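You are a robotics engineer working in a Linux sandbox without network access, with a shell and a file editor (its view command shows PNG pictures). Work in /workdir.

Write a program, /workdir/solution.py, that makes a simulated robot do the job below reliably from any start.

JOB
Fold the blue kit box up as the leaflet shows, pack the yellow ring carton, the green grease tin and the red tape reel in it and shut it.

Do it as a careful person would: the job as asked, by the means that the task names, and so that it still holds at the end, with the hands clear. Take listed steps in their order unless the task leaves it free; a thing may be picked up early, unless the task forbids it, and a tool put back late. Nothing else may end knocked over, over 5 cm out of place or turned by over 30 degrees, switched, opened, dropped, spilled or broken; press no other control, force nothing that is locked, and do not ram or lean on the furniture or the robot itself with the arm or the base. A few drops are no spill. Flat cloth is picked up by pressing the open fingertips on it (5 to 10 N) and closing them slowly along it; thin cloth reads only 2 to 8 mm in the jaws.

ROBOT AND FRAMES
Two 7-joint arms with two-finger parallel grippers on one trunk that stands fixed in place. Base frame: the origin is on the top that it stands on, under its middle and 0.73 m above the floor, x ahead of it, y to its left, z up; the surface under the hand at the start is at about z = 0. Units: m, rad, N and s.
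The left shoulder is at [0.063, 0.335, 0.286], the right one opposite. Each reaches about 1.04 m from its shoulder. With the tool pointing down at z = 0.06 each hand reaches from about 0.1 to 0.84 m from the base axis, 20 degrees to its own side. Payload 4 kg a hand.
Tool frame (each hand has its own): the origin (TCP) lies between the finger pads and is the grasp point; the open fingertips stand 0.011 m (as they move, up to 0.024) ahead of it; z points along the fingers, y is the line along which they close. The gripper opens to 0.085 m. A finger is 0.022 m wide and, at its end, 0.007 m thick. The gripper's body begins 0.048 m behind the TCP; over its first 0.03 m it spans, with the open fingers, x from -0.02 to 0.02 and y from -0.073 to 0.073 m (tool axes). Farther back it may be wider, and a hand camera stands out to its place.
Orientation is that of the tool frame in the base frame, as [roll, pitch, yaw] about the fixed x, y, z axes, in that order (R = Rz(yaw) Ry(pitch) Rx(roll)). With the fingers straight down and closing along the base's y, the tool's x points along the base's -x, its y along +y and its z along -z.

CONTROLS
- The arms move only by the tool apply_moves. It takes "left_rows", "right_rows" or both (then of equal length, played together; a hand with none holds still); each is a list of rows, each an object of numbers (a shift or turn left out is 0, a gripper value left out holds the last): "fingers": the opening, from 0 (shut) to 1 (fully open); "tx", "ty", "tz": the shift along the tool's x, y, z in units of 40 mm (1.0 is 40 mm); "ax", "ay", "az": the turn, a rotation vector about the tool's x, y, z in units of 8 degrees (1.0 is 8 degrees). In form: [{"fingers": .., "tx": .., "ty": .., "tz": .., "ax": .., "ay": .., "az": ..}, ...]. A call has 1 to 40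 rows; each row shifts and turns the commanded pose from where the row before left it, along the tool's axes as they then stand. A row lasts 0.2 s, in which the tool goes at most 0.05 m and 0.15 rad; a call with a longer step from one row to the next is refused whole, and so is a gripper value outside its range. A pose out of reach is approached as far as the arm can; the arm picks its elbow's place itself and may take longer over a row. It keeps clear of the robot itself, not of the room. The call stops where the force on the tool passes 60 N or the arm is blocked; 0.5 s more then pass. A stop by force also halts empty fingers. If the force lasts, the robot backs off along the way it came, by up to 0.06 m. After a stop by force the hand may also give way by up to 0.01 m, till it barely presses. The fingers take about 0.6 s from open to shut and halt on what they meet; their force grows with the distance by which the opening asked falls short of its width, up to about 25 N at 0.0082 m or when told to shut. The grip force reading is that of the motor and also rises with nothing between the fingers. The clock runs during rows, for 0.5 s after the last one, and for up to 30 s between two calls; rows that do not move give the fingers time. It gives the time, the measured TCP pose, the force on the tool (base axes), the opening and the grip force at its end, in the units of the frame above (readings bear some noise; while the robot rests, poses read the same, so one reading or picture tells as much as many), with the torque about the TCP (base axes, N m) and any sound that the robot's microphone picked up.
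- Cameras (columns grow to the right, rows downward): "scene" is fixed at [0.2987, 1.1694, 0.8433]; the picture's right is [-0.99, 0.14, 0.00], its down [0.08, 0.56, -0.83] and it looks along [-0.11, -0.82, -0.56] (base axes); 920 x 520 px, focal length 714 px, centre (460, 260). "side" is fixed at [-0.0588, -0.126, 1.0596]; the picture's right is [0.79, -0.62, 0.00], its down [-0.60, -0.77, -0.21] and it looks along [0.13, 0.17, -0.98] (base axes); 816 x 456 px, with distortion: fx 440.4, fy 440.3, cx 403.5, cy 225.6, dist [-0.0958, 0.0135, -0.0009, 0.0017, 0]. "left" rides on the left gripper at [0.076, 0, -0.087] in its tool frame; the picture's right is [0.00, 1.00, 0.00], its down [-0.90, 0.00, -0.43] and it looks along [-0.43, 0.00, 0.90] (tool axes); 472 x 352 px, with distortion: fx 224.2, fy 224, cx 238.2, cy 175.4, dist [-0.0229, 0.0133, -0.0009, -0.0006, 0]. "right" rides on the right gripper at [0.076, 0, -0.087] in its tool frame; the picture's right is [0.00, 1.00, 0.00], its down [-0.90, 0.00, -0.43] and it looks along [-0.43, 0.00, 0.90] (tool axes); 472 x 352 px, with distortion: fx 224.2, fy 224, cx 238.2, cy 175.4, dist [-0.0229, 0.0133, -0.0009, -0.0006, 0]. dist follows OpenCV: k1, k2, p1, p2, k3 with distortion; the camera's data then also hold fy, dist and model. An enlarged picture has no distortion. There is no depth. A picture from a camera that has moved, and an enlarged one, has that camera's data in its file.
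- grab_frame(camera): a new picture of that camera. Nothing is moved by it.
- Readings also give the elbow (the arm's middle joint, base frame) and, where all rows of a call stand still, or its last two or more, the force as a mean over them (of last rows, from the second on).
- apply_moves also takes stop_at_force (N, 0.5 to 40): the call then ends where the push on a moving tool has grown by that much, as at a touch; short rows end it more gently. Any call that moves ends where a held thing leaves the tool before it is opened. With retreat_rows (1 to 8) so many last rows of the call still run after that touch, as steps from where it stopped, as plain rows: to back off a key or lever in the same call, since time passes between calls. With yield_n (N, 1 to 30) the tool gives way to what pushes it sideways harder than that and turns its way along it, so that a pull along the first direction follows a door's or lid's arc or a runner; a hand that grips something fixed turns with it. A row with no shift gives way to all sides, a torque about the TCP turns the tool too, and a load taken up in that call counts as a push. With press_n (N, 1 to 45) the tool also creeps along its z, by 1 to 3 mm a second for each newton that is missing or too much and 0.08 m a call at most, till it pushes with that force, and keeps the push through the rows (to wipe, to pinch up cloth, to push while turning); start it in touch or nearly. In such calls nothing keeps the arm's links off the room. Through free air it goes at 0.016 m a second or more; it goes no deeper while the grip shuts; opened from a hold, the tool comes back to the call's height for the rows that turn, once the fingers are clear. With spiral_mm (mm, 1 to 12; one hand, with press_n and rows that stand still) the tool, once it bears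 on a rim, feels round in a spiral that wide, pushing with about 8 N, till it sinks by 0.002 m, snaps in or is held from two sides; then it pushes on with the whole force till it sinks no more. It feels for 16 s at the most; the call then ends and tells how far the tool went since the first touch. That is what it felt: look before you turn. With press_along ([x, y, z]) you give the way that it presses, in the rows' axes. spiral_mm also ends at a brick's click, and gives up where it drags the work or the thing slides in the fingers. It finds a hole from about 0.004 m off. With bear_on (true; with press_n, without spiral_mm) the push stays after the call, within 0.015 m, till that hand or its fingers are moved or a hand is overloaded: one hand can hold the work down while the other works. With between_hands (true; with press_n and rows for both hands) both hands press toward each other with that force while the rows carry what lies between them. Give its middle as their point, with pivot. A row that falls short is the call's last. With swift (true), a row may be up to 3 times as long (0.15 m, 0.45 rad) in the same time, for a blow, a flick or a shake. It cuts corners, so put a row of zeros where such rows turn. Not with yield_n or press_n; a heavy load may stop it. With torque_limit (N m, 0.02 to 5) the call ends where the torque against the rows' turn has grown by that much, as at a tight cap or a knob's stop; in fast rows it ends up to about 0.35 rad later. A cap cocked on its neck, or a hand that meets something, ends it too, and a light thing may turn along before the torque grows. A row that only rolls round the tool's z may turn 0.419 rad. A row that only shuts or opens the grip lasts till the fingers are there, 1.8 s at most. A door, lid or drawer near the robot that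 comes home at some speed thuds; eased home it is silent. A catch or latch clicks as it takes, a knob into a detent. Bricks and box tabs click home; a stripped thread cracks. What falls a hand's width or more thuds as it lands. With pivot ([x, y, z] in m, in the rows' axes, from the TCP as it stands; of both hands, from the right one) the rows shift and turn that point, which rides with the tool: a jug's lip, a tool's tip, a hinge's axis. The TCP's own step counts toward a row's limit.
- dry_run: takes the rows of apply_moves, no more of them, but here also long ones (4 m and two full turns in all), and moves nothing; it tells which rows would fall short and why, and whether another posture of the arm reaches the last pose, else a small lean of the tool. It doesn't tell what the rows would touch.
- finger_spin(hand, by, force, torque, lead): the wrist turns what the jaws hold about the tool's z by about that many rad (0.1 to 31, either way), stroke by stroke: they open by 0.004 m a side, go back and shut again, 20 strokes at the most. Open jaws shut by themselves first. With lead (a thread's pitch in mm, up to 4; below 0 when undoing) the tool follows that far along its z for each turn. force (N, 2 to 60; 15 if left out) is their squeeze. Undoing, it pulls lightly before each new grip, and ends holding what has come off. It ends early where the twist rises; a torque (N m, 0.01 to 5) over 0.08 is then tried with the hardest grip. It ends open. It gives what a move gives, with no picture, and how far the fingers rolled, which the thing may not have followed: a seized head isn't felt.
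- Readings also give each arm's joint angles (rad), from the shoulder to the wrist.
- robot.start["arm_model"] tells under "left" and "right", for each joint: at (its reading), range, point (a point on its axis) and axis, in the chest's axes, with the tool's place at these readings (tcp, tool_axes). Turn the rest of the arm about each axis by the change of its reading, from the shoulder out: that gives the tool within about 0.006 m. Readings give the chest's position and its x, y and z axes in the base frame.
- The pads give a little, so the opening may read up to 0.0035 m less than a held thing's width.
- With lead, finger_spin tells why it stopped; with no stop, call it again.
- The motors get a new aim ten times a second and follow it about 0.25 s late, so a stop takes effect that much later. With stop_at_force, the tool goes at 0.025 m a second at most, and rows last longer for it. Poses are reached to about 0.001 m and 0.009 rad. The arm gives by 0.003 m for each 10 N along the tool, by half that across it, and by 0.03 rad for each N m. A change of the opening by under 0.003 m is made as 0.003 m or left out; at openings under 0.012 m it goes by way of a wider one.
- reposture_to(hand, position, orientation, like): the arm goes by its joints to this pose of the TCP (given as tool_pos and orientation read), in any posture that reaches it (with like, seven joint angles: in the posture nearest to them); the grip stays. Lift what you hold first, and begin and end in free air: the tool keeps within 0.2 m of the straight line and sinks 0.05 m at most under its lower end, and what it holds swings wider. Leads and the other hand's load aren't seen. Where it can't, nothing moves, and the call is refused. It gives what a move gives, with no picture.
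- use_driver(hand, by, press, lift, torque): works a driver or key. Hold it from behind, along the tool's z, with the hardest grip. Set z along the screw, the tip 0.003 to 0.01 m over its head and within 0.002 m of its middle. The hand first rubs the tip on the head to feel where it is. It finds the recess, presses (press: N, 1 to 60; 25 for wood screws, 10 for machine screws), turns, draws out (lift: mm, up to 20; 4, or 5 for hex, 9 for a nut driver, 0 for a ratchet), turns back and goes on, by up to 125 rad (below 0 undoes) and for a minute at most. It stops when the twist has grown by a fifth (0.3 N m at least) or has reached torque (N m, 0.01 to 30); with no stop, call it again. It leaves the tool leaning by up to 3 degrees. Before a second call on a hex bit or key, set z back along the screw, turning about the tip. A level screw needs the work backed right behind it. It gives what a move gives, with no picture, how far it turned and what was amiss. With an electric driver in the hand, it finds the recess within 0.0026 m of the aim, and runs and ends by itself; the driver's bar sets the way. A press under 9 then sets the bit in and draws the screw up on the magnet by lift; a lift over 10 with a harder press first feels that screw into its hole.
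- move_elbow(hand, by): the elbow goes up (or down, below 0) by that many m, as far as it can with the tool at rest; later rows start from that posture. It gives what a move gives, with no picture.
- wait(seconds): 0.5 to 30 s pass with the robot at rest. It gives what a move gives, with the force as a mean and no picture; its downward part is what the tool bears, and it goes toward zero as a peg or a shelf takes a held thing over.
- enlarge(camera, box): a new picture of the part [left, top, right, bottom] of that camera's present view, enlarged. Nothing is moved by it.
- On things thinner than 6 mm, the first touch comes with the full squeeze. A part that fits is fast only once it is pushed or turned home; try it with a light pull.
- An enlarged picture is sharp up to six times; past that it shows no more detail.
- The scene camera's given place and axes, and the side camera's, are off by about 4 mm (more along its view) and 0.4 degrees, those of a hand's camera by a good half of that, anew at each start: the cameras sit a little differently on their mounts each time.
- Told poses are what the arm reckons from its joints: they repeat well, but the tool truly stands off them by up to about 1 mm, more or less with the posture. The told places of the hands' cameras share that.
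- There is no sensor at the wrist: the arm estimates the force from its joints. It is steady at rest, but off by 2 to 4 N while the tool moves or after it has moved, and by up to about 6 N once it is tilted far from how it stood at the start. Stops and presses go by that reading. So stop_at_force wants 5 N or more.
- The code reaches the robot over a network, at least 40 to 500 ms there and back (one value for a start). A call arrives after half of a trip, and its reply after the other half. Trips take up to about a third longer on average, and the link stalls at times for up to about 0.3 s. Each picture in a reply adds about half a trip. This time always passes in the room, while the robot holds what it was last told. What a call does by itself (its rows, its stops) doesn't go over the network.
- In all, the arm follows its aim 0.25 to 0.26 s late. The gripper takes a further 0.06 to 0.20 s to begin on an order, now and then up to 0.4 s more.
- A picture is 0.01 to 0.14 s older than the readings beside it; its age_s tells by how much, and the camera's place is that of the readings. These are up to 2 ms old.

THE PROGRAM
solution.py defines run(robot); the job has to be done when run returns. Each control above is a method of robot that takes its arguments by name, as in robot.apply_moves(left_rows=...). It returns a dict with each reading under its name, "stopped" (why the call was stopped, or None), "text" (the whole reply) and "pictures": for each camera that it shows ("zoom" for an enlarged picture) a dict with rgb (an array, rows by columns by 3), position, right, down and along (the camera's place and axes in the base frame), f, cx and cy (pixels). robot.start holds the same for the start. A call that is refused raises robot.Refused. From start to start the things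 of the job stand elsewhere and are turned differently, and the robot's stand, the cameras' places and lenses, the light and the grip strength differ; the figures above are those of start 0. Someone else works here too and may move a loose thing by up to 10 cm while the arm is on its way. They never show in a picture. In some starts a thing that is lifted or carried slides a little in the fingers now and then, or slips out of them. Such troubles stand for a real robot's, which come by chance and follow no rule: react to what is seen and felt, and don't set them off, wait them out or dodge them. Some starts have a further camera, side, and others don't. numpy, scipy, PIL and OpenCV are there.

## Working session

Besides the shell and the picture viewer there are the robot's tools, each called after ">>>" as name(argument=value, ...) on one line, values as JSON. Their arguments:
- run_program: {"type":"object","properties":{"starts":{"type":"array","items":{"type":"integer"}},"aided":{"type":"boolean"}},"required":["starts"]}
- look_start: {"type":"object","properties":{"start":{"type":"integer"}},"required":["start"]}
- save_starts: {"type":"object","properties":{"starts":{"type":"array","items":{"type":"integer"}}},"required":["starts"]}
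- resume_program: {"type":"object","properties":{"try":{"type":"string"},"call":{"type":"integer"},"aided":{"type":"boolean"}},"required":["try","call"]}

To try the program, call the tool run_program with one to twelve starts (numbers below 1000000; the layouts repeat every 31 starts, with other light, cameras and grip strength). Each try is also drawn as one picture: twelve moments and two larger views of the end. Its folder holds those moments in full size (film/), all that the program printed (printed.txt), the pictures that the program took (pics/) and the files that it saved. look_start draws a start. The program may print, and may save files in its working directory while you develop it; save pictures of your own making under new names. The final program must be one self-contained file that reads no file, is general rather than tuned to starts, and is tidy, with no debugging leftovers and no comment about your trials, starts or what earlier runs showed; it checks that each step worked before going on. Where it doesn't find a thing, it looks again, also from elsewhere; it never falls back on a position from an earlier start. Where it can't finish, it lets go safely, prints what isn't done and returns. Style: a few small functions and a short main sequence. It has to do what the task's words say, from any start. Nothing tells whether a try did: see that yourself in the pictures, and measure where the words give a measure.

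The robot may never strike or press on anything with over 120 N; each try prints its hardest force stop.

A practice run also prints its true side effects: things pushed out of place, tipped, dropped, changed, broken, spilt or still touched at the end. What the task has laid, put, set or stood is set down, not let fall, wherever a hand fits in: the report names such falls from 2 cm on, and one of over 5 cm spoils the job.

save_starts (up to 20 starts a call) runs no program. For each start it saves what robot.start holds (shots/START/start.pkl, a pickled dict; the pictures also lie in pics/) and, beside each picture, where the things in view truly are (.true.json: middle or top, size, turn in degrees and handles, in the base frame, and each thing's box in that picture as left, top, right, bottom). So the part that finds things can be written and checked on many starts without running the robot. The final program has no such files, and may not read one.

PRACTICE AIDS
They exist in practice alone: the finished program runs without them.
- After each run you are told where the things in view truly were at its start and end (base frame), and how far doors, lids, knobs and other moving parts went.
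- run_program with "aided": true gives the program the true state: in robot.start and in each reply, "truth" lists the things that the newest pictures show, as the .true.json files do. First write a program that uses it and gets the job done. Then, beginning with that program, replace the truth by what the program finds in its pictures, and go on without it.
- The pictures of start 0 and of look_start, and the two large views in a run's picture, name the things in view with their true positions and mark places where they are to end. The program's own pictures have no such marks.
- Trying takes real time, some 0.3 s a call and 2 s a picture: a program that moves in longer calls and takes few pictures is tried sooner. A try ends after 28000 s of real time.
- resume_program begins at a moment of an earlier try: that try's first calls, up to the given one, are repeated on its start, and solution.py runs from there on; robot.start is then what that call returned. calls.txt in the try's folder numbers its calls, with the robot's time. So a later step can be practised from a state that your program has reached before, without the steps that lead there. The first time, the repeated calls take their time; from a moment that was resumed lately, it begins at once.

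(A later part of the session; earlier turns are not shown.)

```bash
cd /workdir; cat src/c_motion.py
```

```text
# ---------------------------------------------------------------- moving the arms

FAST, ROW_TIME = 45, 0.2
Step = namedtuple("Step", "poses widths speed")


def blend(a, b, share):
    """The pose that lies this share of the way from a to b."""
    pose = shift(*(a[:3, 3] + share * (b[:3, 3] - a[:3, 3])))
    twist = Rotation.from_matrix(a[:3, :3].T @ b[:3, :3]).as_rotvec()
    pose[:3, :3] = a[:3, :3] @ Rotation.from_rotvec(share * twist).as_matrix()
    return pose


def apart(a, b):
    """Distance and angle between two poses."""
    return length(a[:3, 3] - b[:3, 3]), np.degrees(Rotation.from_matrix(a[:3, :3].T @ b[:3, :3]).magnitude())


class Arms:
    """The robot's two arms, with the poses and openings that they were last told."""

    def __init__(self, robot):
        self.robot, self.readings, self.clicks = robot, robot.start, 0
        self.pose = {side: self.measured(side) for side in HANDS}
        self.width = {side: min(self.opening(side), OPEN) for side in HANDS}

    def call(self, control, **arguments):
        reply = getattr(self.robot, control)(**arguments)
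        self.clicks += "".join(re.findall(r"heard: .*", reply["text"])).count("click")
        self.readings = {**self.readings, **reply}
        return reply

    def reading(self, side, name):
        return np.array(self.readings[f"{HANDS[side]}_{name}"])

    def opening(self, side):
        return 1000 * float(self.reading(side, "opening"))

    def measured(self, side):
        pose = shift(*1000 * self.reading(side, "tool_pos"))
        pose[:3, :3] = Rotation.from_euler("xyz", self.reading(side, "orientation")).as_matrix()
        return pose

    def balls(self, side):
        tool = self.measured(side)[None]
        middles, radii = arm_balls(tool, self.opening(side), side, joints(tool, side))
        return middles[0], radii

    def rows_for(self, steps):
        """The steps cut up into rows short enough for their speed."""
        rows, poses, widths = [], self.pose, self.width
        for step in steps:
            ahead, wider = {**poses, **step.poses}, {**widths, **step.widths}
            spans = np.array([apart(poses[side], ahead[side]) for side in HANDS]) / (step.speed, 8)
            count = max(1, int(np.ceil(spans.max() - 1e-6)))
            rows += [Step({side: blend(poses[side], ahead[side], share) for side in HANDS},
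                          {side: widths[side] + share * (wider[side] - widths[side]) for side in HANDS},
                          step.speed) for share in np.arange(1, count + 1) / count]
            poses, widths = ahead, wider
        return rows

    def order(self, row, side):
        move = inverse(self.pose[side]) @ row.poses[side]
        twist = np.degrees(Rotation.from_matrix(move[:3, :3]).as_rotvec())
        order = dict(zip(("tx", "ty", "tz", "ax", "ay", "az"), np.r_[move[:3, 3] / 40, twist / 8].tolist()))
        order["fingers"] = float(np.clip(row.widths[side] / OPEN, 0, 1))
        self.pose[side], self.width[side] = row.poses[side], row.widths[side]
        return order

    def play(self, steps, carrying=False, **limits):
        """Go through the steps. Card that leaves the fingers counts only while carrying."""
        self.pose, self.width = dict(self.pose), dict(self.width)
        rows = self.rows_for(steps)
        while rows:
            orders = {name + "_rows": [self.order(row, side) for row in rows[:40]]
                      for side, name in HANDS.items()}
            stopped = self.call("apply_moves", **orders, **limits)["stopped"]
            if not stopped:
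                rows = rows[40:]
                continue
            self.pose = {side: self.measured(side) for side in HANDS}
            row = re.search(r"row (\d+)", stopped)
            if carrying or "left the tool" not in stopped:
                self.width = {side: self.opening(side) if self.width[side] > 12 else self.width[side]
                              for side in HANDS}
                raise Trouble(stopped)
            rows = self.rows_for(rows[int(row.group(1)) if row else 40:])

    def raise_elbow(self, side, pose):
        """Take up this pose, close to the present one, with the elbow straight up."""
        azimuth, stoop, bend, twist, nod, roll = np.radians(joints(pose, side)).tolist()
        try:
            self.call("reposture_to", hand=HANDS[side], position=(pose[:3, 3] / 1000).tolist(),
                      orientation=Rotation.from_matrix(pose[:3, :3]).as_euler("xyz").tolist(),
                      like=[-side * azimuth, stoop, 0.0, bend, side * twist, nod, side * roll])
            self.pose[side] = pose
        except self.robot.Refused:
            self.call("move_elbow", hand=HANDS[side], by=0.2)

    def settle(self):
        """In free air: make up for rows that fell short and for an elbow that has wandered."""
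        for side in HANDS:
            goal = self.pose[side]
            distance, angle = apart(goal, self.measured(side))
            if distance > 4 or angle > 2:
                self.call("wait", seconds=0.5)
                self.pose[side] = self.measured(side)
                self.play([Step({side: goal}, {}, FAST)])
            if length(1000 * self.reading(side, "elbow") - elbow_place(joints(goal, side), side)) > 45:
                self.raise_elbow(side, goal)

    def cruise(self, steps, carrying):
        """Go a long way through free air, in pieces, since the elbows wander as the arms move."""
        for piece in np.array_split(np.arange(len(steps)), len(steps) // 11 + 1):
            self.play([steps[i] for i in piece], carrying)
            self.settle()

    def get_ready(self):
        self.play([Step({side: shift(z=max(0, 320 - pose[2, 3])) @ pose
                         for side, pose in self.pose.items()}, {}, FAST)])
        for side in HANDS:
            angles = joints(self.pose[side], side)
            angles[5] = np.clip(side * np.degrees(self.reading(side, "joint angles")[6]), -130, 130)
            self.raise_elbow(side, tool_pose(angles, side))


# ---------------------------------------------------------------- what the robot knows

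TABLE_MIDDLE = 250, 0, 0


class World:
    """The arms, the room, the box (x, y, yaw and hinge angles) and the items, as last seen."""

    def __init__(self, robot):
        self.robot, self.arms = robot, Arms(robot)
        self.mounts = {camera: shift() for camera in robot.start["pictures"]}
        self.fixed_cameras = [camera for camera in self.mounts if camera not in HANDS.values()]
        self.box = np.r_[TABLE_MIDDLE, np.zeros(len(HINGES))]
        self.items, self.packed, self.tries, self.lid_home = {}, [], Counter(), False
        self.room, self.worker, self.held, self.sought, self.idle_force = None, LEFT, None, None, None

    @property
    def frame(self):
        return place(*self.box[:3])

    @property
    def angles(self):
        return dict(zip(HINGES, self.box[3:]))

    def expect(self, angles, frame=None):
        self.box = with_angles(self.box, angles)
        if frame is not None:
            self.box[:3] = spot_of(frame)

    def put(self, name, pose):
        self.items[name] = spot_of(inverse(self.frame) @ pose if name in self.packed else pose)

    def item_pose(self, name):
        """An item's pose in the room. Packed items are kept in the box's frame."""
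        pose = place(*self.items[name][:3])
        return self.frame @ shift(z=CARD) @ pose if name in self.packed else pose

    def picture(self, camera, reply=None):
        reply = reply or self.arms.call("grab_frame", camera=camera)
        balls = tuple(map(np.concatenate, zip(*map(self.arms.balls, HANDS))))
        return Picture(camera, reply["pictures"][camera], self.mounts[camera], balls)

    def pictures(self, cameras=HANDS.values()):
        return [self.picture(camera) for camera in cameras]


# ---------------------------------------------------------------- planning

WORKER, HELPER = 1, -1
HOVER, NEAR, COMFORT, FREE_WAY = 75, 9, 15, None
Leg = namedtuple("Leg", "role blocks poses width speed pause", defaults=[ROW_TIME])
Job = namedtuple("Job", "name ranges legs taste held card", defaults=[None, None])
Job.__doc__ = """Work for one or both hands, with the ranges of what is free to choose about it.

legs(p) lists the moves in the box's frame, each with the blocks that it has to clear, and
between them the checks to make. taste(p) is the cost of straying from the easiest way, held
names an item that is moved, and card holds points through which the card swings."""
ELBOW_PLAY = np.r_[np.zeros(HAND_BALLS + 2), 10, 20, 30, 45, 35, 25, 15]


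def room_slack(world, tool, side, angles, balls):
    """What the joints, the room and the table top leave to spare."""
    middles, radii = balls
    return [joint_slack(tool, side, angles), (world.room.gap(middles) - radii - ELBOW_PLAY).min(-1) - 10,
            (middles[..., FINGER_BALLS:, 2] - radii[FINGER_BALLS:]).min(-1) - 10]


def tracks(legs):
    """For each role its poses, openings and blocks, and which of them holds at each moment."""
    legs = [leg for leg in legs if isinstance(leg, Leg)]
    roles = np.concatenate([[leg.role] * leg.poses.shape[1] for leg in legs])
    count = max(len(leg.poses) for leg in legs)
    result = {}
    for role in sorted(set(roles), reverse=True):
        own = [leg for leg in legs if leg.role == role]
        result[role] = SimpleNamespace(
            poses=np.concatenate([np.broadcast_to(leg.poses, (count, *leg.poses.shape[1:])) for leg in own], 1),
            widths=np.concatenate([np.broadcast_to(leg.width, leg.poses.shape[1]) for leg in own]),
            blocks=[leg.blocks for leg in own for _ in range(leg.poses.shape[1])],
            at=np.maximum(np.cumsum(roles == role) - 1, 0))
    return result


def key_moments(legs, count=9):
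    """A few moments that lie far apart and so stand for the whole job, and how many it has."""
    ends = np.hstack([apply(track.poses[0, track.at], np.array([(0, 0, 20), (0, 0, -200)])).reshape(-1, 6)
                      for track in tracks(legs).values()])
    moments = [0]
    for _ in range(count - 1):
        moments.append(length(ends[:, None] - ends[moments]).min(1).argmax())
    return sorted(set(moments)), len(ends)


def job_slack(world, job, p, moments=slice(None)):
    """What each candidate leaves to spare: in general, round each loose item, and its way there."""
    slack, way, balls = [], 0, []
    loose = {name: 999 for name in world.items if name not in world.packed and name != job.held}
    for role, track in tracks(job.legs(p)).items():
        side = p.side * role
        own, back = np.unique(track.at[moments], return_inverse=True)
        tool = p.frame @ track.poses[:, own]
        angles = joints(tool, side)
        middles, radii = arm_balls(tool, track.widths[own], side, angles)
        hand = middles[..., :HAND_BALLS, :], radii[:HAND_BALLS]
        in_box = apply(inverse(p.frame), hand[0])
        slack += [spare.min(-1) for spare in room_slack(world, tool, side, angles, (middles, radii))]
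        slack += [200 - np.ptp(angles[..., 5], axis=-1),
                  2 * np.min([gap_to_blocks(in_box[:, i], hand[1], track.blocks[k])
                              for i, k in enumerate(own)], 0) - 2]
        for name in loose:
            gap = gap_to_blocks(*hand, [item_block(name, world.item_pose(name))]).min(-1)
            loose[name] = np.minimum(loose[name], gap - 6)
        now = np.where(side > 0, *(joints(world.arms.pose[s], s) for s in HANDS))
        way = way + abs(angles[:, 0] - now).max(-1)
        balls.append((middles[:, back], radii))
    if len(balls) == 2:
        slack.append(gap_between(*balls).min(-1) - 4)
    if job.card is not None:
        card = apply(p.frame[:, 0], job.card)
        slack.append(world.room.gap(card).min(-1) - 6 + 0 * way)
        for name in loose:
            loose[name] = np.minimum(loose[name], gap_to_blocks(card, 0, [item_block(name, world.item_pose(name))]) - 3)
    return slack, loose, way


def box_way(world, p, shares):
    """Frames of the box on its way from where it is to the place in p."""
    x, y, yaw = world.box[:3]
    bow = 4 * shares * (1 - shares)
    return place(x + shares * p.dx + bow * p.bow_x, y + shares * p.dy + bow * p.bow_y, yaw + shares * p.dyaw)


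def way_slack(world, p):
    """What the box leaves to spare on its way: in general, and round each loose item."""
    outline = box_points(world.angles, 60)
    points = apply(box_way(world, p, np.linspace(0, 1, 7)), outline)
    slack = []
    for gap in (world.room.floor_gap(points).min(-1) - 5,
                world.room.gap(points[..., outline[:, 2] > 8, :]).min(-1, initial=99) - 10):
        slack += [gap[:, -1], (gap - np.minimum(gap[:, :1] - 20, 0)).min(-1) + 5]
    loose = {}
    for name in set(world.items) - set(world.packed):
        gap = gap_to_blocks(points * (1, 1, 0), 0, [item_block(name, world.item_pose(name))]) - 20
        loose[name] = (gap[:, 1:] - np.minimum(gap[:, :1], 0)).min(-1) + 3
    return slack, loose


def judge(world, job, p, moments=slice(None)):
    """Cost and least slack of each candidate, and the slack round each loose item."""
    moving = hasattr(p, "dx")
    p.frame = box_way(world, p, 1.0) if moving else world.frame[None, None]
    slack, loose, way = job_slack(world, job, p, moments)
    cost = np.ravel(job.taste(p)) + 0.012 * way
    if moving:
        more, swept = way_slack(world, p)
        slack += more
        loose = {name: np.minimum(gap, loose.get(name, 999)) for name, gap in swept.items()}
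        cost = cost + np.ravel(0.01 * np.hypot(p.dx, p.dy) + 0.03 * abs(p.dyaw)
                               + 0.03 * np.hypot(p.bow_x, p.bow_y))
    slack = np.array(slack)
    cost = cost + (4 * np.maximum(-slack, 0) + 0.3 * np.maximum(COMFORT - slack, 0)).sum(0)
    for gap in loose.values():
        cost = cost + 20 * (gap < 0) + 0.3 * np.clip(10 - gap, 0, 60)
    return cost, slack.min(0), loose


def plan(world, job, moving=False, effort=1):
    """The best way to do a job, where the box is or at a better place; None if there is none.

    The search looks at a few moments only, and takes in more where its result fails at them."""
    ranges = {"side": [LEFT, RIGHT], **job.ranges}
    if moving:
        ranges.update(dx=(-300, 300), dy=(-350, 350), dyaw=(-70, 70), bow_x=(-80, 80), bow_y=(-80, 80))
    typical = one(SimpleNamespace(**{name: max(values) for name, values in ranges.items()}))
    typical.frame = world.frame
    (moments, count), guess = key_moments(job.legs(typical)), None
    for _ in range(4):
        best, cost = search(lambda p: judge(world, job, p, moments)[0], ranges,
                            islands=16 * effort, rounds=18 + 6 * effort, guess=guess)
        choice, guess = one(best), vars(best)
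        (choice.cost,), (choice.slack,), loose = judge(world, job, choice)
        if choice.cost < cost + 4 or cost > 60:
            break
        moments.append(max(range(count), key=lambda moment: judge(world, job, choice, [*moments, moment])[0]))
    choice.in_the_way = [name for name, gap in loose.items() if gap < 0]
    return choice if choice.slack > -2 else None


def route(world, goals, widths):
    """Steps that take the hands to their goals clear of everything; None if none are found."""
    arms = world.arms
    ends = {side: (joints(arms.pose[side], side), joints(goals.get(side, arms.pose[side]), side))
            for side in HANDS}
    blocks = [Block(block.into @ inverse(world.frame), *block[1:]) for block in standing(world.angles)]
    blocks += [item_block(name, world.item_pose(name)) for name in world.items if name != world.held]
    blocks.append(Block(shift(), np.array([2000, 2000, CARD]), 0))
    reach = {"pace": (-1, 1), **{f"{name} {bow} {joint}": (-size, size) for name in HANDS.values()
                                 for bow in (1, 2) for joint, size in enumerate((50, 40, 40, 30, 40, 60))}}

    def way(p, side, shares):
        start, end = ends[side]
        bows = [np.stack([getattr(p, f"{HANDS[side]} {bow} {j}") for j in range(6)], -1) for bow in (1, 2)]
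        s, paced = shares[:, None], (shares + side * p.pace * shares * (1 - shares))[..., None]
        return start + paced * (end - start) + 6.75 * s * (1 - s) * ((1 - s) * bows[0] + s * bows[1])

    def shortfall(p, shares):
        slack, balls = [], []
        for side in HANDS:
            angles = way(p, side, shares)
            tool = tool_pose(angles, side)
            balls.append(arm_balls(tool, max(arms.width[side], widths.get(side, 0)), side, angles))
            load = 22 * (bool(world.held) and side == world.worker) * (np.arange(HAND_BALLS) < 4)
            slack += room_slack(world, tool, side, angles, balls[-1])
            slack[-3] = slack[-3] + 20
            slack.append(gap_to_blocks(balls[-1][0][..., :HAND_BALLS, :], balls[-1][1][:HAND_BALLS] + load, blocks))
        slack = np.array(slack + [gap_between(*balls)])
        wanted = np.minimum(slack[..., :1] + 100 * shares, slack[..., -1:] + 100 * (1 - shares))
        least = np.minimum(np.minimum(slack[..., :1], slack[..., -1:]) - 3, 8)
        return np.maximum(np.minimum(wanted, 22) - slack, 0).max(-1).sum(0), (least - slack).max((0, 2))

    def cost(p):
        uneasy, short = shortfall(p, np.linspace(0, 1, 17))
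        if world.held:
            heights = tool_pose(way(p, world.worker, np.linspace(0, 1, 9)), world.worker)[..., 2, 3]
            uneasy += 0.15 * np.maximum(heights - 130, 0).mean(-1)
        return uneasy + 5 * np.maximum(short, 0) + 0.03 * sum(abs(v[:, 0]) for v in vars(p).values())

    straight = dict.fromkeys(reach, 0.0)
    choice = one(SimpleNamespace(**straight))
    for effort in (4, 8, 16, None):
        if cost(choice)[0] < 3 or effort != 4 and shortfall(choice, np.linspace(0, 1, 60))[1][0] <= 1:
            break
        if not effort:
            return None
        choice = one(search(cost, reach, effort, rounds=14 + effort, size=32, guess=straight)[0])
    fine = np.linspace(0, 1, 121)
    poses = {side: tool_pose(way(choice, side, fine)[0], side) for side in HANDS}
    rows = np.cumsum([0] + [1e-6 + max(np.max(np.divide(apart(*poses[side][i:i + 2]), (FAST - 4, 7.2)))
                                       for side in HANDS) for i in range(len(fine) - 1)])
    shares = np.interp(np.linspace(0, rows[-1], int(rows[-1]) + 2)[1:], rows, fine)
    poses = {side: tool_pose(way(choice, side, shares)[0], side) for side in HANDS}
    return [Step({side: poses[side][i] for side in HANDS}, widths, FAST) for i in range(len(shares))]


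def travel(world, goals, widths):
    """Go to the goals, if need be after standing back."""
    goals = {**world.arms.pose, **goals}
    for _ in range(4):
        steps = route(world, goals, widths)
        if steps:
            return world.arms.cruise(steps, bool(world.held))
        stand_back(world)
    raise Trouble("no free way for the arms")


def stand_back(world):
    """Take the hands to places where they are high and well apart."""
    job = view_job(world, lambda tools: sum(0.1 * tool[:, 2, 3] + 0.05 * np.minimum(side * tool[:, 1, 3], 330)
                                            - 20 * tool[:, 2, 2] for side, tool in tools.items()))
    choice = plan(world, job)
    steps = choice and route(world, starts(world, job, choice)[0], {})
    world.arms.cruise(steps or [], bool(world.held))


def free_hand(p, role):
    """A hand anywhere above the table, by the values of FREE_HAND."""
    x, y, z, yaw, lean, sway = (getattr(p, f"{name}{role}") for name in FREE_HAND)
    return inverse(p.frame) @ shift(x, y, z) @ turn(Z, yaw) @ aim(0, lean, sway)


FREE_HAND = {"x": (-100, 750), "y": (-750, 750), "z": (90, 380), "yaw": (-200, 200),
             "lean": (-45, 30), "sway": (-25, 25)}


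def free_ranges(*roles):
    return {f"{name}{role}": span for role in roles for name, span in FREE_HAND.items()}


def in_view(tool, points, reach):
    """How well, from 0 to 1, the hand's camera sees each point above its fingers."""
    x, y, z = np.moveaxis(apply(inverse(tool @ HAND_CAMERA), points), -1, 0)
    outside = np.max([abs(x) - 0.9 * z, y - 0.2 * z, -y - 0.68 * z, length(np.stack([x, y, z], -1)) - reach], 0)
    return 1 / (1 + np.maximum(outside, 0) / 40)


def view_job(world, worth):
    """Both hands go where their cameras see most; worth rates their poses in the room."""
    blocks = [Block(into, half + 25, 0) for into, half, _ in standing(world.angles)]
    return Job("look round", {"side": [LEFT], **free_ranges(WORKER, HELPER)},
               lambda p: [Leg(role, blocks, free_hand(p, role), OPEN, FAST) for role in (WORKER, HELPER)],
               lambda p: -worth({role: (p.frame @ free_hand(p, role))[:, 0] for role in (LEFT, RIGHT)}))


def starts(world, job, choice):
    """The poses and openings with which the hands begin a job."""
    hands = {int(choice.side[0, 0]) * role: track for role, track in tracks(job.legs(choice)).items()}
    return ({side: world.frame @ track.poses[0, 0] for side, track in hands.items()},
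            {side: track.widths[0] for side, track in hands.items()})


def look_from(world, worth):
    job = view_job(world, worth)
    choice = plan(world, job)
    if choice:
        with suppress(Trouble):
            travel(world, *starts(world, job, choice))
    return world.pictures()


def find_blank(world, seen):
    """Find the flat blank, and by it how the hand cameras really sit. Tells whether that is sure."""
    guess = rough_place(seen, np.r_[TABLE_MIDDLE, world.box[3:]], 550, 200)
    flipped = spot_of(place(*guess[:3]) @ shift(y=138) @ turn(Z, 180))
    close = [picture for picture in seen if picture.camera in HANDS.values()]
    fit = max((fit_box(close, rough_place(seen, np.r_[spot, guess[3:]], 50, 15))
               for spot in (guess[:3], flipped, world.box[:3])), key=lambda fit: fit.share)
    world.box[:3] = fit.values[:3] if fit.share > 0.3 else guess[:3]
    if len(close) < 8:
        return False
    values, mounts = fit_borders(close, world.box, np.r_[20, 20, 5, np.full(len(HINGES), 0.01)], list(HANDS.values()))
    _, found = agreement(close, values)
    sure = found.sum() > max(0.7 * len(found), 300)
    if sure:
        world.box, world.mounts = values, {**world.mounts, **mounts}
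    return sure


def survey_worth(world, tools, earlier, hints, blank_reach):
    """The worth of the hands' poses for seeing unknown table, these hints and the blank from new sides."""
    def best_view(points, reach):
        return np.max([in_view(tool, points, reach) for tool in tools.values()], 0)

    cells = world.room.unknown(world.frame[:3, 3], 600 if blank_reach else 1000)
    views = sum(in_view(tool, cells, 750) == 1 for poses in earlier for tool in poses.values())
    value = (best_view(cells, 750) * 0.5 ** (1 + 2 * views)).sum(-1) + 25 * best_view(hints, 330).sum(-1)
    outline = apply(world.frame, box_points(world.angles, 90))
    for side, tool in tools.items():
        value += 40 * bool(blank_reach) * in_view(tool, outline, blank_reach).mean(-1)
        value -= 12 * sum(tool[:, :2, 0] @ poses[side][:2, 0] for poses in earlier)
    return value + 0.1 * np.minimum(tools[LEFT][:, 1, 3] - tools[RIGHT][:, 1, 3], 300)


def survey(world):
    """Look round until the table is mapped and the blank and the items are found."""
    seen = fresh = [world.picture(camera, world.robot.start) for camera in world.mounts]
    world.arms.get_ready()
    doubts, earlier, sure = dict.fromkeys(ITEMS, np.inf), [], False
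    for count in range(12):
        for name in ITEMS:
            for sighting in sightings(fresh, name)[:1]:
                if sighting.doubt < doubts[name]:
                    world.items[name], doubts[name] = sighting[:3], sighting.doubt
        sure = sure or find_blank(world, seen[-16:])
        world.room = Room(seen, world.frame, world.items.values())
        if sure and max(doubts.values()) < 8:
            break
        hints = np.reshape([(*world.items[name][:2], 0) for name in world.items if doubts[name] > 8], (-1, 3))
        fresh = look_from(world, partial(survey_worth, world, earlier=earlier, hints=hints,
                                         blank_reach=0 if sure else 450 - 40 * (count % 3)))
        fresh += world.pictures(world.fixed_cameras)
        seen, earlier = seen + fresh, earlier + [dict(world.arms.pose)]
    missing = ["kit box"] * (not sure) + [name for name in ITEMS if name not in world.items]
    if missing:
        raise Trouble("could not find the " + ", the ".join(missing))
```

```bash
cd /workdir; cat mk2; cat src/dev.py; cat exp/r1.py; echo ------; cat exp/x0.py; echo ------; cat exp/x6.py; echo ------; cat exp/z2.py; echo -----; cat exp/z3.py; echo -----; cat exp/z4.py; echo ----; cat exp/half.py
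```

```text
#!/bin/sh
cd /workdir; cat src/a_geom.py src/b_vision.py src/c_motion.py $(ls src/d_*.py src/e_*.py 2>/dev/null) src/dev.py "$@" > solution.py


# ================================================================ development only
import pickle, time, os
np.set_printoptions(precision=1, suppress=True, linewidth=200)


class Tap:
    """Wraps the robot: keeps the truth, and the pictures with their readings."""
    def __init__(self, robot):
        self.r, self.start, self.Refused = robot, robot.start, robot.Refused
        self.truth, self.n, self.shots, self.now = {}, 0, [], 0
        self.note(robot.start)

    def note(self, reply):
        self.now = reply.get('time', self.now)
        for t in reply.get('truth') or []:
            self.truth[t['name'].replace('blue kit box ', '')] = dict(t, at=self.now)
        return reply

    def __getattr__(self, name):
        def call(**k):
            self.n += 1
            return self.note(getattr(self.r, name)(**k))
        return call
import glob, copy
OVERRIDE, LIMIT, UNTIL, TALK = False, 4, None, True
ORIGINAL = NO_SIDE = False
class Stop(Exception): pass
LOG = {'pics': [], 'looks': [], 'states': []}
short = lambda n: ''.join(w[0] for w in n.split())


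def truth_box(tap, values, since):
    v = values.copy(); fresh = []
    b = tap.truth.get('blue kit box')
    if b and b['at'] >= since:
        v[:3] = b['centre'][0] * 1000, b['centre'][1] * 1000, values[2] + wrap(b['yaw'] - values[2]); fresh += [0, 1, 2]
    for i, n in enumerate(HINGES):
        t = tap.truth.get(n)
        if t and t['at'] >= since: v[3 + i] = t['now']; fresh.append(3 + i)
    return v, fresh


def dump():
    pickle.dump(LOG, open('log.pkl', 'wb'))


def instrument(tap):
    G = globals()
    picture0, locate0, item0, perform0, arrange0 = World.picture, locate_box, locate_item, perform, arrange

    def picture(self, camera, reply=None):
        first = reply is not None
        reply = reply or self.arms.call('grab_frame', camera=camera)
        pic = picture0(self, camera, reply)
        pic.index, pic.time = len(LOG['pics']), tap.now
        LOG['pics'].append(dict(camera=camera, first=first, balls=pic.robot_balls, mount=self.mounts[camera], time=tap.now,
                                data={k: v for k, v in reply['pictures'][camera].items() if k != 'rgb'}))
        return pic
    World.picture = picture

    play0 = Arms.play
    def play(self, steps, carrying=False, **k):
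        try: play0(self, steps, carrying, **k)
        except Trouble:
            import sys; f = sys._getframe(1); names = []
            while f and f.f_code.co_name not in ('perf', 'work'):
                names.append(f.f_code.co_name + (str(f.f_locals.get('index', '')) if f.f_code.co_name == 'perform' else '')); f = f.f_back
            print(f" <{tap.n} {'<'.join(names[:3])}", *[f"{HANDS[s][0]}{self.measured(s)[:3, 3].round().astype(int).tolist()}F{self.reading(s, 'ft_force').round().astype(int).tolist()}".replace(' ', '') for s in HANDS], end='>')
            raise
    Arms.play = play

    settle0 = Arms.settle
    def settle(self):
        d = [length(1000 * self.reading(s, "elbow") - elbow_place(joints(self.pose[s], s), s)) for s in HANDS]
        m = [apart(self.pose[s], self.measured(s)) for s in HANDS]
        LOG.setdefault('drift', []).append((tap.n, d, m))
        if max(d) > 110 or np.max(m) > 8: print(f' (drift {max(d):.0f} short {np.max(m):.0f} @{tap.n})', end='')
        settle0(self)
    Arms.settle = settle

    def locate(world, pictures, guess=None, unsure=(), hinges=False):
        prior = world.box.copy()
        ok = locate0(world, pictures, guess, unsure, hinges)
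        true, fresh = truth_box(tap, world.box, pictures[0].time - 0.01)
        LOG['looks'].append(dict(kind='box', pics=[p.index for p in pictures], prior=prior, unsure=list(unsure), fit=world.box.copy(), ok=ok and ok.share, true=true, fresh=fresh, job=LOG.get('job')))
        names = ['x', 'y', 'yaw'] + [short(n) for n in HINGES]
        err = true - world.box
        bad = [f'{names[i]} {world.box[i]:.0f}/{true[i]:.0f}' for i in fresh if abs(err[i]) > (3 if i < 2 else 1.5 if i == 2 else 7) and names[i] not in ('wt', 'iw') and not (names[i].endswith('e') and true[i] < 0)]
        LOG['lost'] = 0 if ok else LOG.get('lost', 0) + 1
        if LOG['lost'] > 40: print('STOP lost'); raise Stop
        if (bad or not ok) and TALK and LOG['lost'] < 3: print(' !' + ('' if ok else 'LOST'), ','.join(bad[:4]), end=';')
        if unsure and ok: print('>' + ','.join(f'{true[3 + HINGES.index(n)]:.0f}' for n in unsure if n in list(unsure)[:1] or not n.endswith('ear')), f'mv{length(true[:2] - prior[:2]):.0f}' * int(length(true[:2] - prior[:2]) > 5), f'clicks{world.arms.clicks}' * ('front wall' in unsure), end='')
        if OVERRIDE and fresh:
            if abs(err[:2]).max() > 3 or abs(err[2]) > 1.5: world.box[:3] = true[:3]
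            world.box[3:] = np.where(abs(err[3:]) > 7, true[3:], world.box[3:])
            return ok or Fit(world.box, 1, dict.fromkeys(PANELS, 9), {})
        return ok
    G['locate_box'] = locate

    def locate_it(world, pictures, name, reach=130):
        prior = world.item_pose(name)
        ok = item0(world, pictures, name, reach)
        t = tap.truth.get(ITEMS[name].colour + ' ' + name); t = t if t and t['at'] >= pictures[0].time - 0.01 else None
        LOG['looks'].append(dict(kind='item', name=name, pics=[p.index for p in pictures], prior=prior, reach=reach, fit=world.item_pose(name), ok=ok, true=t, packed=name in world.packed, box=world.box.copy()))
        if t:
            true = place(t['centre'][0] * 1000, t['centre'][1] * 1000, t['yaw']); d = length(true[:2, 3] - world.item_pose(name)[:2, 3])
            if TALK and (d > (4 if reach < 100 else 15) and ok or not ok and reach < 100): print(' !', name, 'seen' if ok else 'unseen', f'off {d:.0f}', end='; ')
            if OVERRIDE and reach < 100 and (d > 3 or not ok) and length(true[:2, 3] - prior[:2, 3]) < reach:
                old = spot_of(prior)[2]; world.put(name, place(*true[:2, 3], old + wrap(2 * (t['yaw'] - old)) / 2 * (not ITEMS[name].round))); return True
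        return ok
    G['locate_item'] = locate_it

    def perf(world, job, c):
        LOG['job'] = job.name; save(world)
        if world.tries[job.name] >= (14 if job.name.startswith('move') else LIMIT) or UNTIL and job.name.startswith(UNTIL): print('STOP before', job.name, [int(a) for a in world.box[3:]]); raise Stop
        print(f"[{tap.n}] {short(job.name[9:]) if job.name.startswith('fold') else job.name.split()[0] + ' ' * bool(job.held) + (job.held or '').split(' ')[-1]} {'RL'[int(c.side[0, 0]) > 0]}{c.cost:.0f}/{c.slack:.0f}", end=''); t0 = tap.n
        LOG.setdefault('choices', []).append((tap.n, tap.now, job.name, {k: float(v[0, 0]) for k, v in vars(c).items() if np.shape(v) == (1, 1)}, world.box.copy()))
        try: perform0(world, job, c)
        except Trouble as e: print(' ', end=''); raise
        finally:
            dump()
            for k, t in tap.truth.items():
                if k in PANELS or any(w in k for w in ('kit box', 'inside', *ITEMS)) or 'centre' not in t: continue
                old = LOG.setdefault('others', {}).setdefault(k, t['centre']); d = 1000 * length(np.subtract(old, t['centre']))
                if d > 1.5: print(f' *{k} moved {d:.0f}*', end=''); LOG['others'][k] = t['centre']
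        print(end=' ')
    G['perform'] = perf

    def save(world):
        LOG['states'].append(dict(n=tap.n, time=tap.now, world={k: copy.deepcopy(v) for k, v in vars(world).items() if k not in ('robot', 'arms', 'room')},
                                  arms={k: copy.deepcopy(v) for k, v in vars(world.arms).items() if k not in ('robot', 'readings')},
                                  where=np.r_[world.arms.measured(LEFT)[:3, 3], world.arms.measured(RIGHT)[:3, 3]]))
        if not os.path.exists('room.pkl'):
            room = {k: v for k, v in vars(world.room).items() if k not in ('pictures', 'space')}; pickle.dump(room, open('room.pkl', 'wb'))

    def arr(world, *a, **k):
        save(world); return arrange0(world, *a, **k)
    G['arrange'] = arr


def load_room(folder):
    room = Room.__new__(Room); vars(room).update(pickle.load(open(folder + '/room.pkl', 'rb')))
    room.space = signed_distance(np.arange(0, 800, room.STEP) < room.heights[..., None], room.STEP)
    return room


def restore(tap):
    if 'left_tool_pos' not in tap.start: tap.start = dict(tap.start, **tap.wait(seconds=0.5))
    tap.start.setdefault('pictures', {})
    world = World(tap); where = np.r_[world.arms.measured(LEFT)[:3, 3], world.arms.measured(RIGHT)[:3, 3]]
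    for f in sorted(glob.glob('/workdir/runs/*/log.pkl'))[::-1]:
        if 'from' in pickle.load(open(f, 'rb')) and ORIGINAL: continue
        for s in pickle.load(open(f, 'rb'))['states']:
            if abs(s['time'] - tap.start['time']) < 30 and abs(s['where'] - where).max() < 1.5:
                vars(world).update(s['world']); world.tries = Counter(); vars(world.arms).update(s['arms']); world.room = load_room(os.path.dirname(f)); tap.n = s['n']; LOG['from'] = (os.path.dirname(f).split('/')[-1], s['n'])
                return world
    raise Exception('no state')


run0 = run


def run(robot):
    tap = Tap(robot); instrument(tap)
    if NO_SIDE and robot.start.get('time', 1) == 0 and (NO_SIDE is True or int(robot.start['left_tool_pos'][0] * 1e4) % 2): print('NOSIDE', end=' '); tap.start = dict(tap.start, pictures={k: v for k, v in tap.start['pictures'].items() if k != 'side'})
    LOG['others'] = {k: t['centre'] for k, t in tap.truth.items() if 'centre' in t}
    if robot.start.get('time', 1) > 0:
        world = restore(tap); G = globals(); G['World'] = lambda r: world; G['survey'] = lambda w: None
    try: run0(tap)
    except Stop: pass
    finally: dump(); print(f'end {tap.now:.0f}s cpu {time.process_time():.0f}')
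------
def peek(world, names, waits=(0,), tag='', zoom=False):
    tap = world.robot; s = ''; a = world.arms
    for t in waits:
        if t: tap.wait(seconds=t)
        tap.grab_frame(camera=HANDS[world.worker])
        if any(tap.truth[n]['at'] < tap.now for n in names): tap.grab_frame(camera=HANDS[-world.worker])
        s += ' '.join(f"{short(n)}={tap.truth[n]['now']:.0f}" for n in names) + ' | '
    B = inverse(world.frame); b = tap.truth['blue kit box']
    d = apply(B, np.array([b['centre']]) * 1000)[0, :2]
    s += f'box {d.round()} {wrap(b["yaw"] - world.box[2]):.0f}'
    for side in (world.worker, -world.worker):
        s += f' F{(B[:3, :3] @ a.reading(side, "ft_force")).round().astype(int)}e{(B[:3, :3] @ (a.measured(side) - a.pose[side])[:3, 3]).round().astype(int)}'
    print(f'\n  {tag}', s, end='')

def with_peeks(job, at):
    def legs(p):
        out = []
        for i, leg in enumerate(job.legs(p)): out += [leg] + ([partial(at[i], tag=i)] if i in at else [])
        return out
    return job._replace(legs=legs)

def chosen(**k):
    c = one(SimpleNamespace(**k)); c.cost = c.slack = 0; return c
------
def verbose():
    G = globals(); play0 = Arms.play; push0 = push_on
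    def push(world, role, via, way, force, stiffness):
        a = world.arms; s = world.worker * role; R = world.frame[:3, :3]
        def play(self, steps, carrying=False):
            try: play0(self, steps, carrying)
            finally: print(f' F{(R.T @ (a.reading(s, "ft_force") - world.idle_force)).round().astype(int)}e{(R.T @ (a.measured(s) - a.pose[s])[:3, 3]).round(1)}', end='')
        Arms.play = play; print('\n  push', role, end='')
        try: return push0(world, role, via, way, force, stiffness)
        finally: Arms.play = play0
    G['push_on'] = push

def split(job, which):
    def legs(p):
        out = []
        for i, leg in enumerate(job.legs(p)):
            out += [leg._replace(poses=leg.poses[:, k:k + 1], width=np.broadcast_to(leg.width, leg.poses.shape[1])[k]) for k in range(leg.poses.shape[1])] if i in which else [leg]
        return out
    return job._replace(legs=legs)

def logged(folder, n):
    L = pickle.load(open(f'/workdir/runs/{folder}/log.pkl', 'rb'))
    k = [c for c in L['choices'] if c[0] == n][0]; return k[2], chosen(**{a: b for a, b in k[3].items() if a not in ('cost', 'slack')})

def padpeek(name):
    def f(world, tag):
        peek(world, [name], tag=tag); a = world.arms; s = world.worker; o = a.opening(s)
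        P = apply(inverse(world.frame @ place(*PANELS[name].hinge)) @ a.measured(s), np.array([(x, y * o / 2, tip(o)) for x in (-11, 11) for y in (-1, 1)]))
        P = P[P[:, 0] > P[:, 0].mean()]; print(f' pad {P[P[:, 2].argmin()]}', end='')
    return f
------
# replay a logged job with the readings after every leg
ORIGINAL = True
def report(world, tag):
    a = world.arms; B = inverse(world.frame); s = ''
    for side in (world.worker, -world.worker):
        s += f' F{(B[:3, :3] @ a.reading(side, "ft_force")).round().astype(int)}e{(B[:3, :3] @ (a.measured(side) - a.pose[side])[:3, 3]).round().astype(int)}o{a.opening(side):.0f}el{length(1000 * a.reading(side, "elbow") - elbow_place(joints(a.pose[side], side), side)):.0f}'
    print(f'\n  {tag}', s, end='')

def run0(robot):
    world = World(robot); a = world.arms; tap = world.robot; verbose()
    name, c = logged(*LOG['from']); c.frame = world.frame[None, None]; c.sink = np.full((1, 1), 1.8); c.squeeze = np.full((1, 1), 6.)
    part = name.replace('fold the ', ''); item = [n for n in ITEMS if n in name]
    job = (front_job(world) if part == 'front wall' else ear_job(world, part) if part in EARS else flap_job(world, part) if part in PANELS
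           else aside_job(world, item[0], world.frame[None]) if 'aside' in name else pack_job(world, item[0]) if item else close_job(world) if 'shut' in name else lift_job(world))
    legs = job.legs(c)
    job = with_peeks(job, {i: report for i, l in enumerate(legs) if isinstance(l, Leg) and i > 1})
    try: perform(world, job, c)
    except Trouble as e:
        print('\n', str(e)[:330]); report(world, 'end')
        for cam in world.mounts: tap.grab_frame(camera=cam)
-----
# replay a logged closing with truth after every pose near the end
ORIGINAL = True
FROM = 9
def lidpeek(world, tag):
    tap = world.robot; a = world.arms
    names = ['back wall', 'lid', 'lid flap', 'left lid wing', 'right lid wing']
    for cam in (HANDS[-world.worker], HANDS[world.worker], 'scene'):
        if any(tap.truth[n]['at'] < tap.now - 1 for n in names[:3]) or cam == HANDS[-world.worker]: tap.grab_frame(camera=cam)
    B = inverse(world.frame); b = tap.truth['blue kit box']; T = {n: tap.truth[n]['now'] for n in names}
    s = ' '.join(f"{short(n)}={T[n]:.0f}" + '?' * (tap.truth[n]['at'] < tap.now - 1.5) for n in names)
    d = apply(B, np.array([b['centre']]) * 1000)[0, :2]
    tipp = apply(folded({**world.angles, **T})['lid flap'], np.array([(0, 304, 0.)]))[0]
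    s += f' tip{tipp[1:].round(1)} box{d.round()}{wrap(b["yaw"] - world.box[2]):.0f}'
    for side in (world.worker, -world.worker):
        s += f' F{(B[:3, :3] @ a.reading(side, "ft_force")).round().astype(int)}e{(B[:3, :3] @ (a.measured(side) - a.pose[side])[:3, 3]).round().astype(int)}'
    print(f'\n  {tag}', s, end='')

def run0(robot):
    world = World(robot); a = world.arms; tap = world.robot
    name, c = logged(*LOG['from']); c.frame = world.frame[None, None]
    job = close_job(world); n = len(job.legs(c))
    job = split(job, [i for i, l in enumerate(job.legs(c)) if isinstance(l, Leg) and i in SPLIT])
    legs = job.legs(c)
    job = with_peeks(job, {i: lidpeek for i, l in enumerate(legs) if isinstance(l, Leg) and i >= FROM})
    try: perform(world, job, c)
    except Trouble as e:
        print('\n', str(e)[:330]); lidpeek(world, 'end')
SPLIT = [14, 17]
-----
# go on from the middle of a logged job: world from the state at STATE, arms as they stand
STATE = ('103_start116', 388)
def restore(tap):
    if 'left_tool_pos' not in tap.start: tap.start = dict(tap.start, **tap.wait(seconds=0.5))
    tap.start.setdefault('pictures', {})
    world = World(tap); s = [s for s in pickle.load(open(f'/workdir/runs/{STATE[0]}/log.pkl', 'rb'))['states'] if s['n'] == STATE[1]][-1]
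    vars(world).update(s['world']); world.tries = Counter(); world.arms.clicks = s['arms']['clicks']; world.room = load_room('/workdir/runs/' + STATE[0]); LOG['from'] = STATE
    world.worker = -1; world.expect({"back wall": 87, "lid": 85, "lid flap": 85}); recover(world); print(world.box)
    return world
----
NO_SIDE='half'
```

```bash
cd /workdir; ls runs | tail -20; cat runs/110_start117/printed.txt; echo; cat runs/110_start130/printed.txt; echo; cat runs/110_start118/printed.txt; sed -n 335,350p runs/110_start117/calls.txt | cut -c1-200; python - <<'E'
import pickle
for f in ('110_start117','110_start130'):
    L=pickle.load(open(f'runs/{f}/log.pkl','rb'))
    print([(s['n'],round(s['time'],1)) for s in L['states']][-10:])
    for c in L['choices']:
        if 'shut' in c[2]: print(c[0],c[1],{k:round(v,1) for k,v in c[3].items()},c[4].round())
E
```

```text
103_start98
104_start116
105_start116
106_start116
107_start116
108_start106
109_start116
110_start117
110_start118
110_start120
110_start121
110_start122
110_start123
110_start124
110_start128
110_start130
110_start132
110_start135
110_start147
111_start117
[23] ls R9/0>91   [46] move L2/14 [53] rs R4/10>90   [72] lfe L2/15>88,91   [85] rfe R8/4>85,90   [97] rbe R12/0>89,90   [112] lbe L17/0>91,91   [126] move L4/7 [135] fw R6/6>89,92,87  clicks2 [164] move L3/12 [172] rlw L5/6>94   [188] llw R7/5>90 mv7  [208] move L2/15 [216] lf R5/10>46   [236] raise L17/1>23,-0   [254] set carton L28/0 (drift 136 short 1 @262) !LOST ; [276] pack carton L4/22 [289] pack tin R7/16 [313] pack reel L10/9 [332] move L1/16 [340] shut R6/6 ! l 97/67,lf 85/18;>67   The box is folded, packed and shut.
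end 941s cpu 109

NOSIDE [24] ls L9/2>90   [43] move L2/15 [52] rs R6/12>89   [72] rbe R3/9>90,90   [83] lbe R3/16>90,90   [95] lfe L8/0>87,91   [107] set carton L4/16 [119] move R3/13 [127] rfe L4/12>91,90   [141] fw L12/0>89,95,84  clicks2 [168] llw R11/2>96   [187] move R5/15 [199] rlw R6/5>94   [220] lf R3/14>44   [240] raise R10/0>22,-0   [252] pack carton L1/17 [269] pack tin R4/9 [283] pack reel R8/12 [300] shut R6/9 ! lf 85/15;>68   [316] shut R5/8 !LOST lf 85/16; Trouble: the box is not as it was
 ! lf 86/16;[331] shut R3/15 ! lf 86/16; ! x 287/292,y 280/298,fw 45/89,bw 87/53;>54 mv17  Trouble: no way was found to fold the front wall
 ! x 287/292,y 278/298,fw 51/89,l 12/54;[357] move R11/1 ! x 288/292,y 284/298,fw 65/89,bw 89/52; ! y 17/34,fw 58/89,bw 88/52,l 17/53; [370] move R2/15 ! y 19/34,fw 62/89,bw 89/52,l 16/53; ! y -32/-16,fw 60/89,bw 82/52,l 26/53; [377] fw L21/0 ! y -34/-16,fw 58/89,bw 83/52,l 26/53; ! l 21/53,lf 0/12;>89,95,84 mv7 clicks2 [398] shut R6/10 ! l 19/53,lf 0/12; !LOST x 270/278,y -25/24,yaw 171/176,bw 87/51; ! bw 66/51,l 33/53,lf 85/36;>53 mv50  STOP before shut the lid [88, 90, 89, 66, 32, 85, 91, 89, 89, 94, 92, 90, 86, 93]
end 937s cpu 145

NOSIDE [22] ls L7/7>91   [42] rs R20/-1>90   [60] lfe L3/13>86,91   [72] lbe L2/12>89,91  >89,91   [91] rfe R7/11 !LOST y 98/76,yaw -177/-161,rfe 86/52;>52,90 mv22  [106] rfe R6/4>89,90   [118] rbe R8/1>91,90   [130] move L9/6 [138] fw L4/11>89,94,85  clicks2 [162] llw R10/2 Trouble: the card gives no resistance
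[189] llw R10/6 Trouble: the card gives no resistance
[217] llw R10/5 Trouble: the card gives no resistance
[245] llw R10/5 Trouble: the card gives no resistance
STOP before fold the left lid wing [89, 91, 90, 0, 0, 0, 89, 88, 88, 0, 91, 88, 90, 0]
end 527s cpu 71
335 877.0 s grab_frame
336 877.8 s grab_frame
337 885.6 s apply_moves
338 886.1 s grab_frame
339 886.9 s grab_frame
340 890.3 s apply_moves
341 892.5 s apply_moves
342 894.3 s apply_moves
343 894.9 s grab_frame
344 895.6 s grab_frame
345 905.0 s apply_moves
346 914.0 s apply_moves
347 920.4 s apply_moves
348 922.8 s apply_moves
349 924.2 s apply_moves
350 925.6 s apply_moves
[(254, 668.0), (254, 668.0), (276, 729.5), (289, 756.7), (289, 756.7), (313, 815.3), (313, 815.3), (332, 864.5), (332, 864.5), (340, 885.6)]
340 885.6 {'side': -1.0, 'along1': 5.2, 'roll1': 10.6, 'flip1': 180.0, 'along-1': 3.1, 'roll-1': 1.7, 'flip-1': 0.0} [325. 226. 170.  89.  92.  90.  23.   2.  46.  90.  89.  90.  90.  91.
  86.  90.  92.]
[(331, 715.0), (348, 761.6), (357, 802.0), (357, 802.0), (370, 836.4), (377, 851.4), (398, 898.1), (398, 898.1), (414, 937.1), (414, 937.1)]
300 648.1 {'side': -1.0, 'along1': 7.0, 'roll1': 13.8, 'flip1': 0.0, 'along-1': 2.0, 'roll-1': 1.4, 'flip-1': 0.0} [289. 279. 171.  91.  91.  90.  25.   3.  45.  92.  89.  89.  95.  90.
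  91.  90.  93.]
316 690.1 {'side': -1.0, 'along1': 5.0, 'roll1': 11.1, 'flip1': 0.0, 'along-1': 0.8, 'roll-1': 1.4, 'flip-1': 0.0} [290. 280. 171.  90.  91.  90.  86.  63.  85.  90.  89.  89.  93.  91.
  91.  90.  93.]
331 715.0 {'side': -1.0, 'along1': -11.0, 'roll1': -5.1, 'flip1': 180.0, 'along-1': 10.6, 'roll-1': 4.2, 'flip-1': 0.0} [290. 281. 171.  90.  91.  90.  46.  61.  86.  89.  89.  90.  95.  91.
  91.  90.  93.]
398 898.1 {'side': -1.0, 'along1': 11.2, 'roll1': 11.8, 'flip1': 180.0, 'along-1': 1.6, 'roll-1': 2.0, 'flip-1': 0.0} [270. -25. 171.  92.  91.  90.  74.  21.   0.  91.  89.  90.  91.  90.
  91.  88.  86.]
```

```bash
cd /workdir; sed -n 296,304p runs/110_start130/calls.txt; sed -n 158,166p runs/110_start118/calls.txt; tail -2 solution.py
```

```text
296 641.8 s grab_frame
297 644.7 s apply_moves
298 648.1 s apply_moves
299 648.3 s grab_frame
300 648.5 s grab_frame
301 652.4 s apply_moves
302 654.6 s apply_moves
303 656.3 s reposture_to
304 657.8 s apply_moves
158 360.4 s apply_moves
159 361.4 s apply_moves
160 364.5 s apply_moves
161 364.6 s grab_frame
162 364.9 s grab_frame
163 369.4 s apply_moves
164 371.8 s apply_moves
165 373.6 s reposture_to
166 375.0 s apply_moves
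        print('\n', str(e)[:330]); lidpeek(world, 'end')
SPLIT = [14, 17]
```

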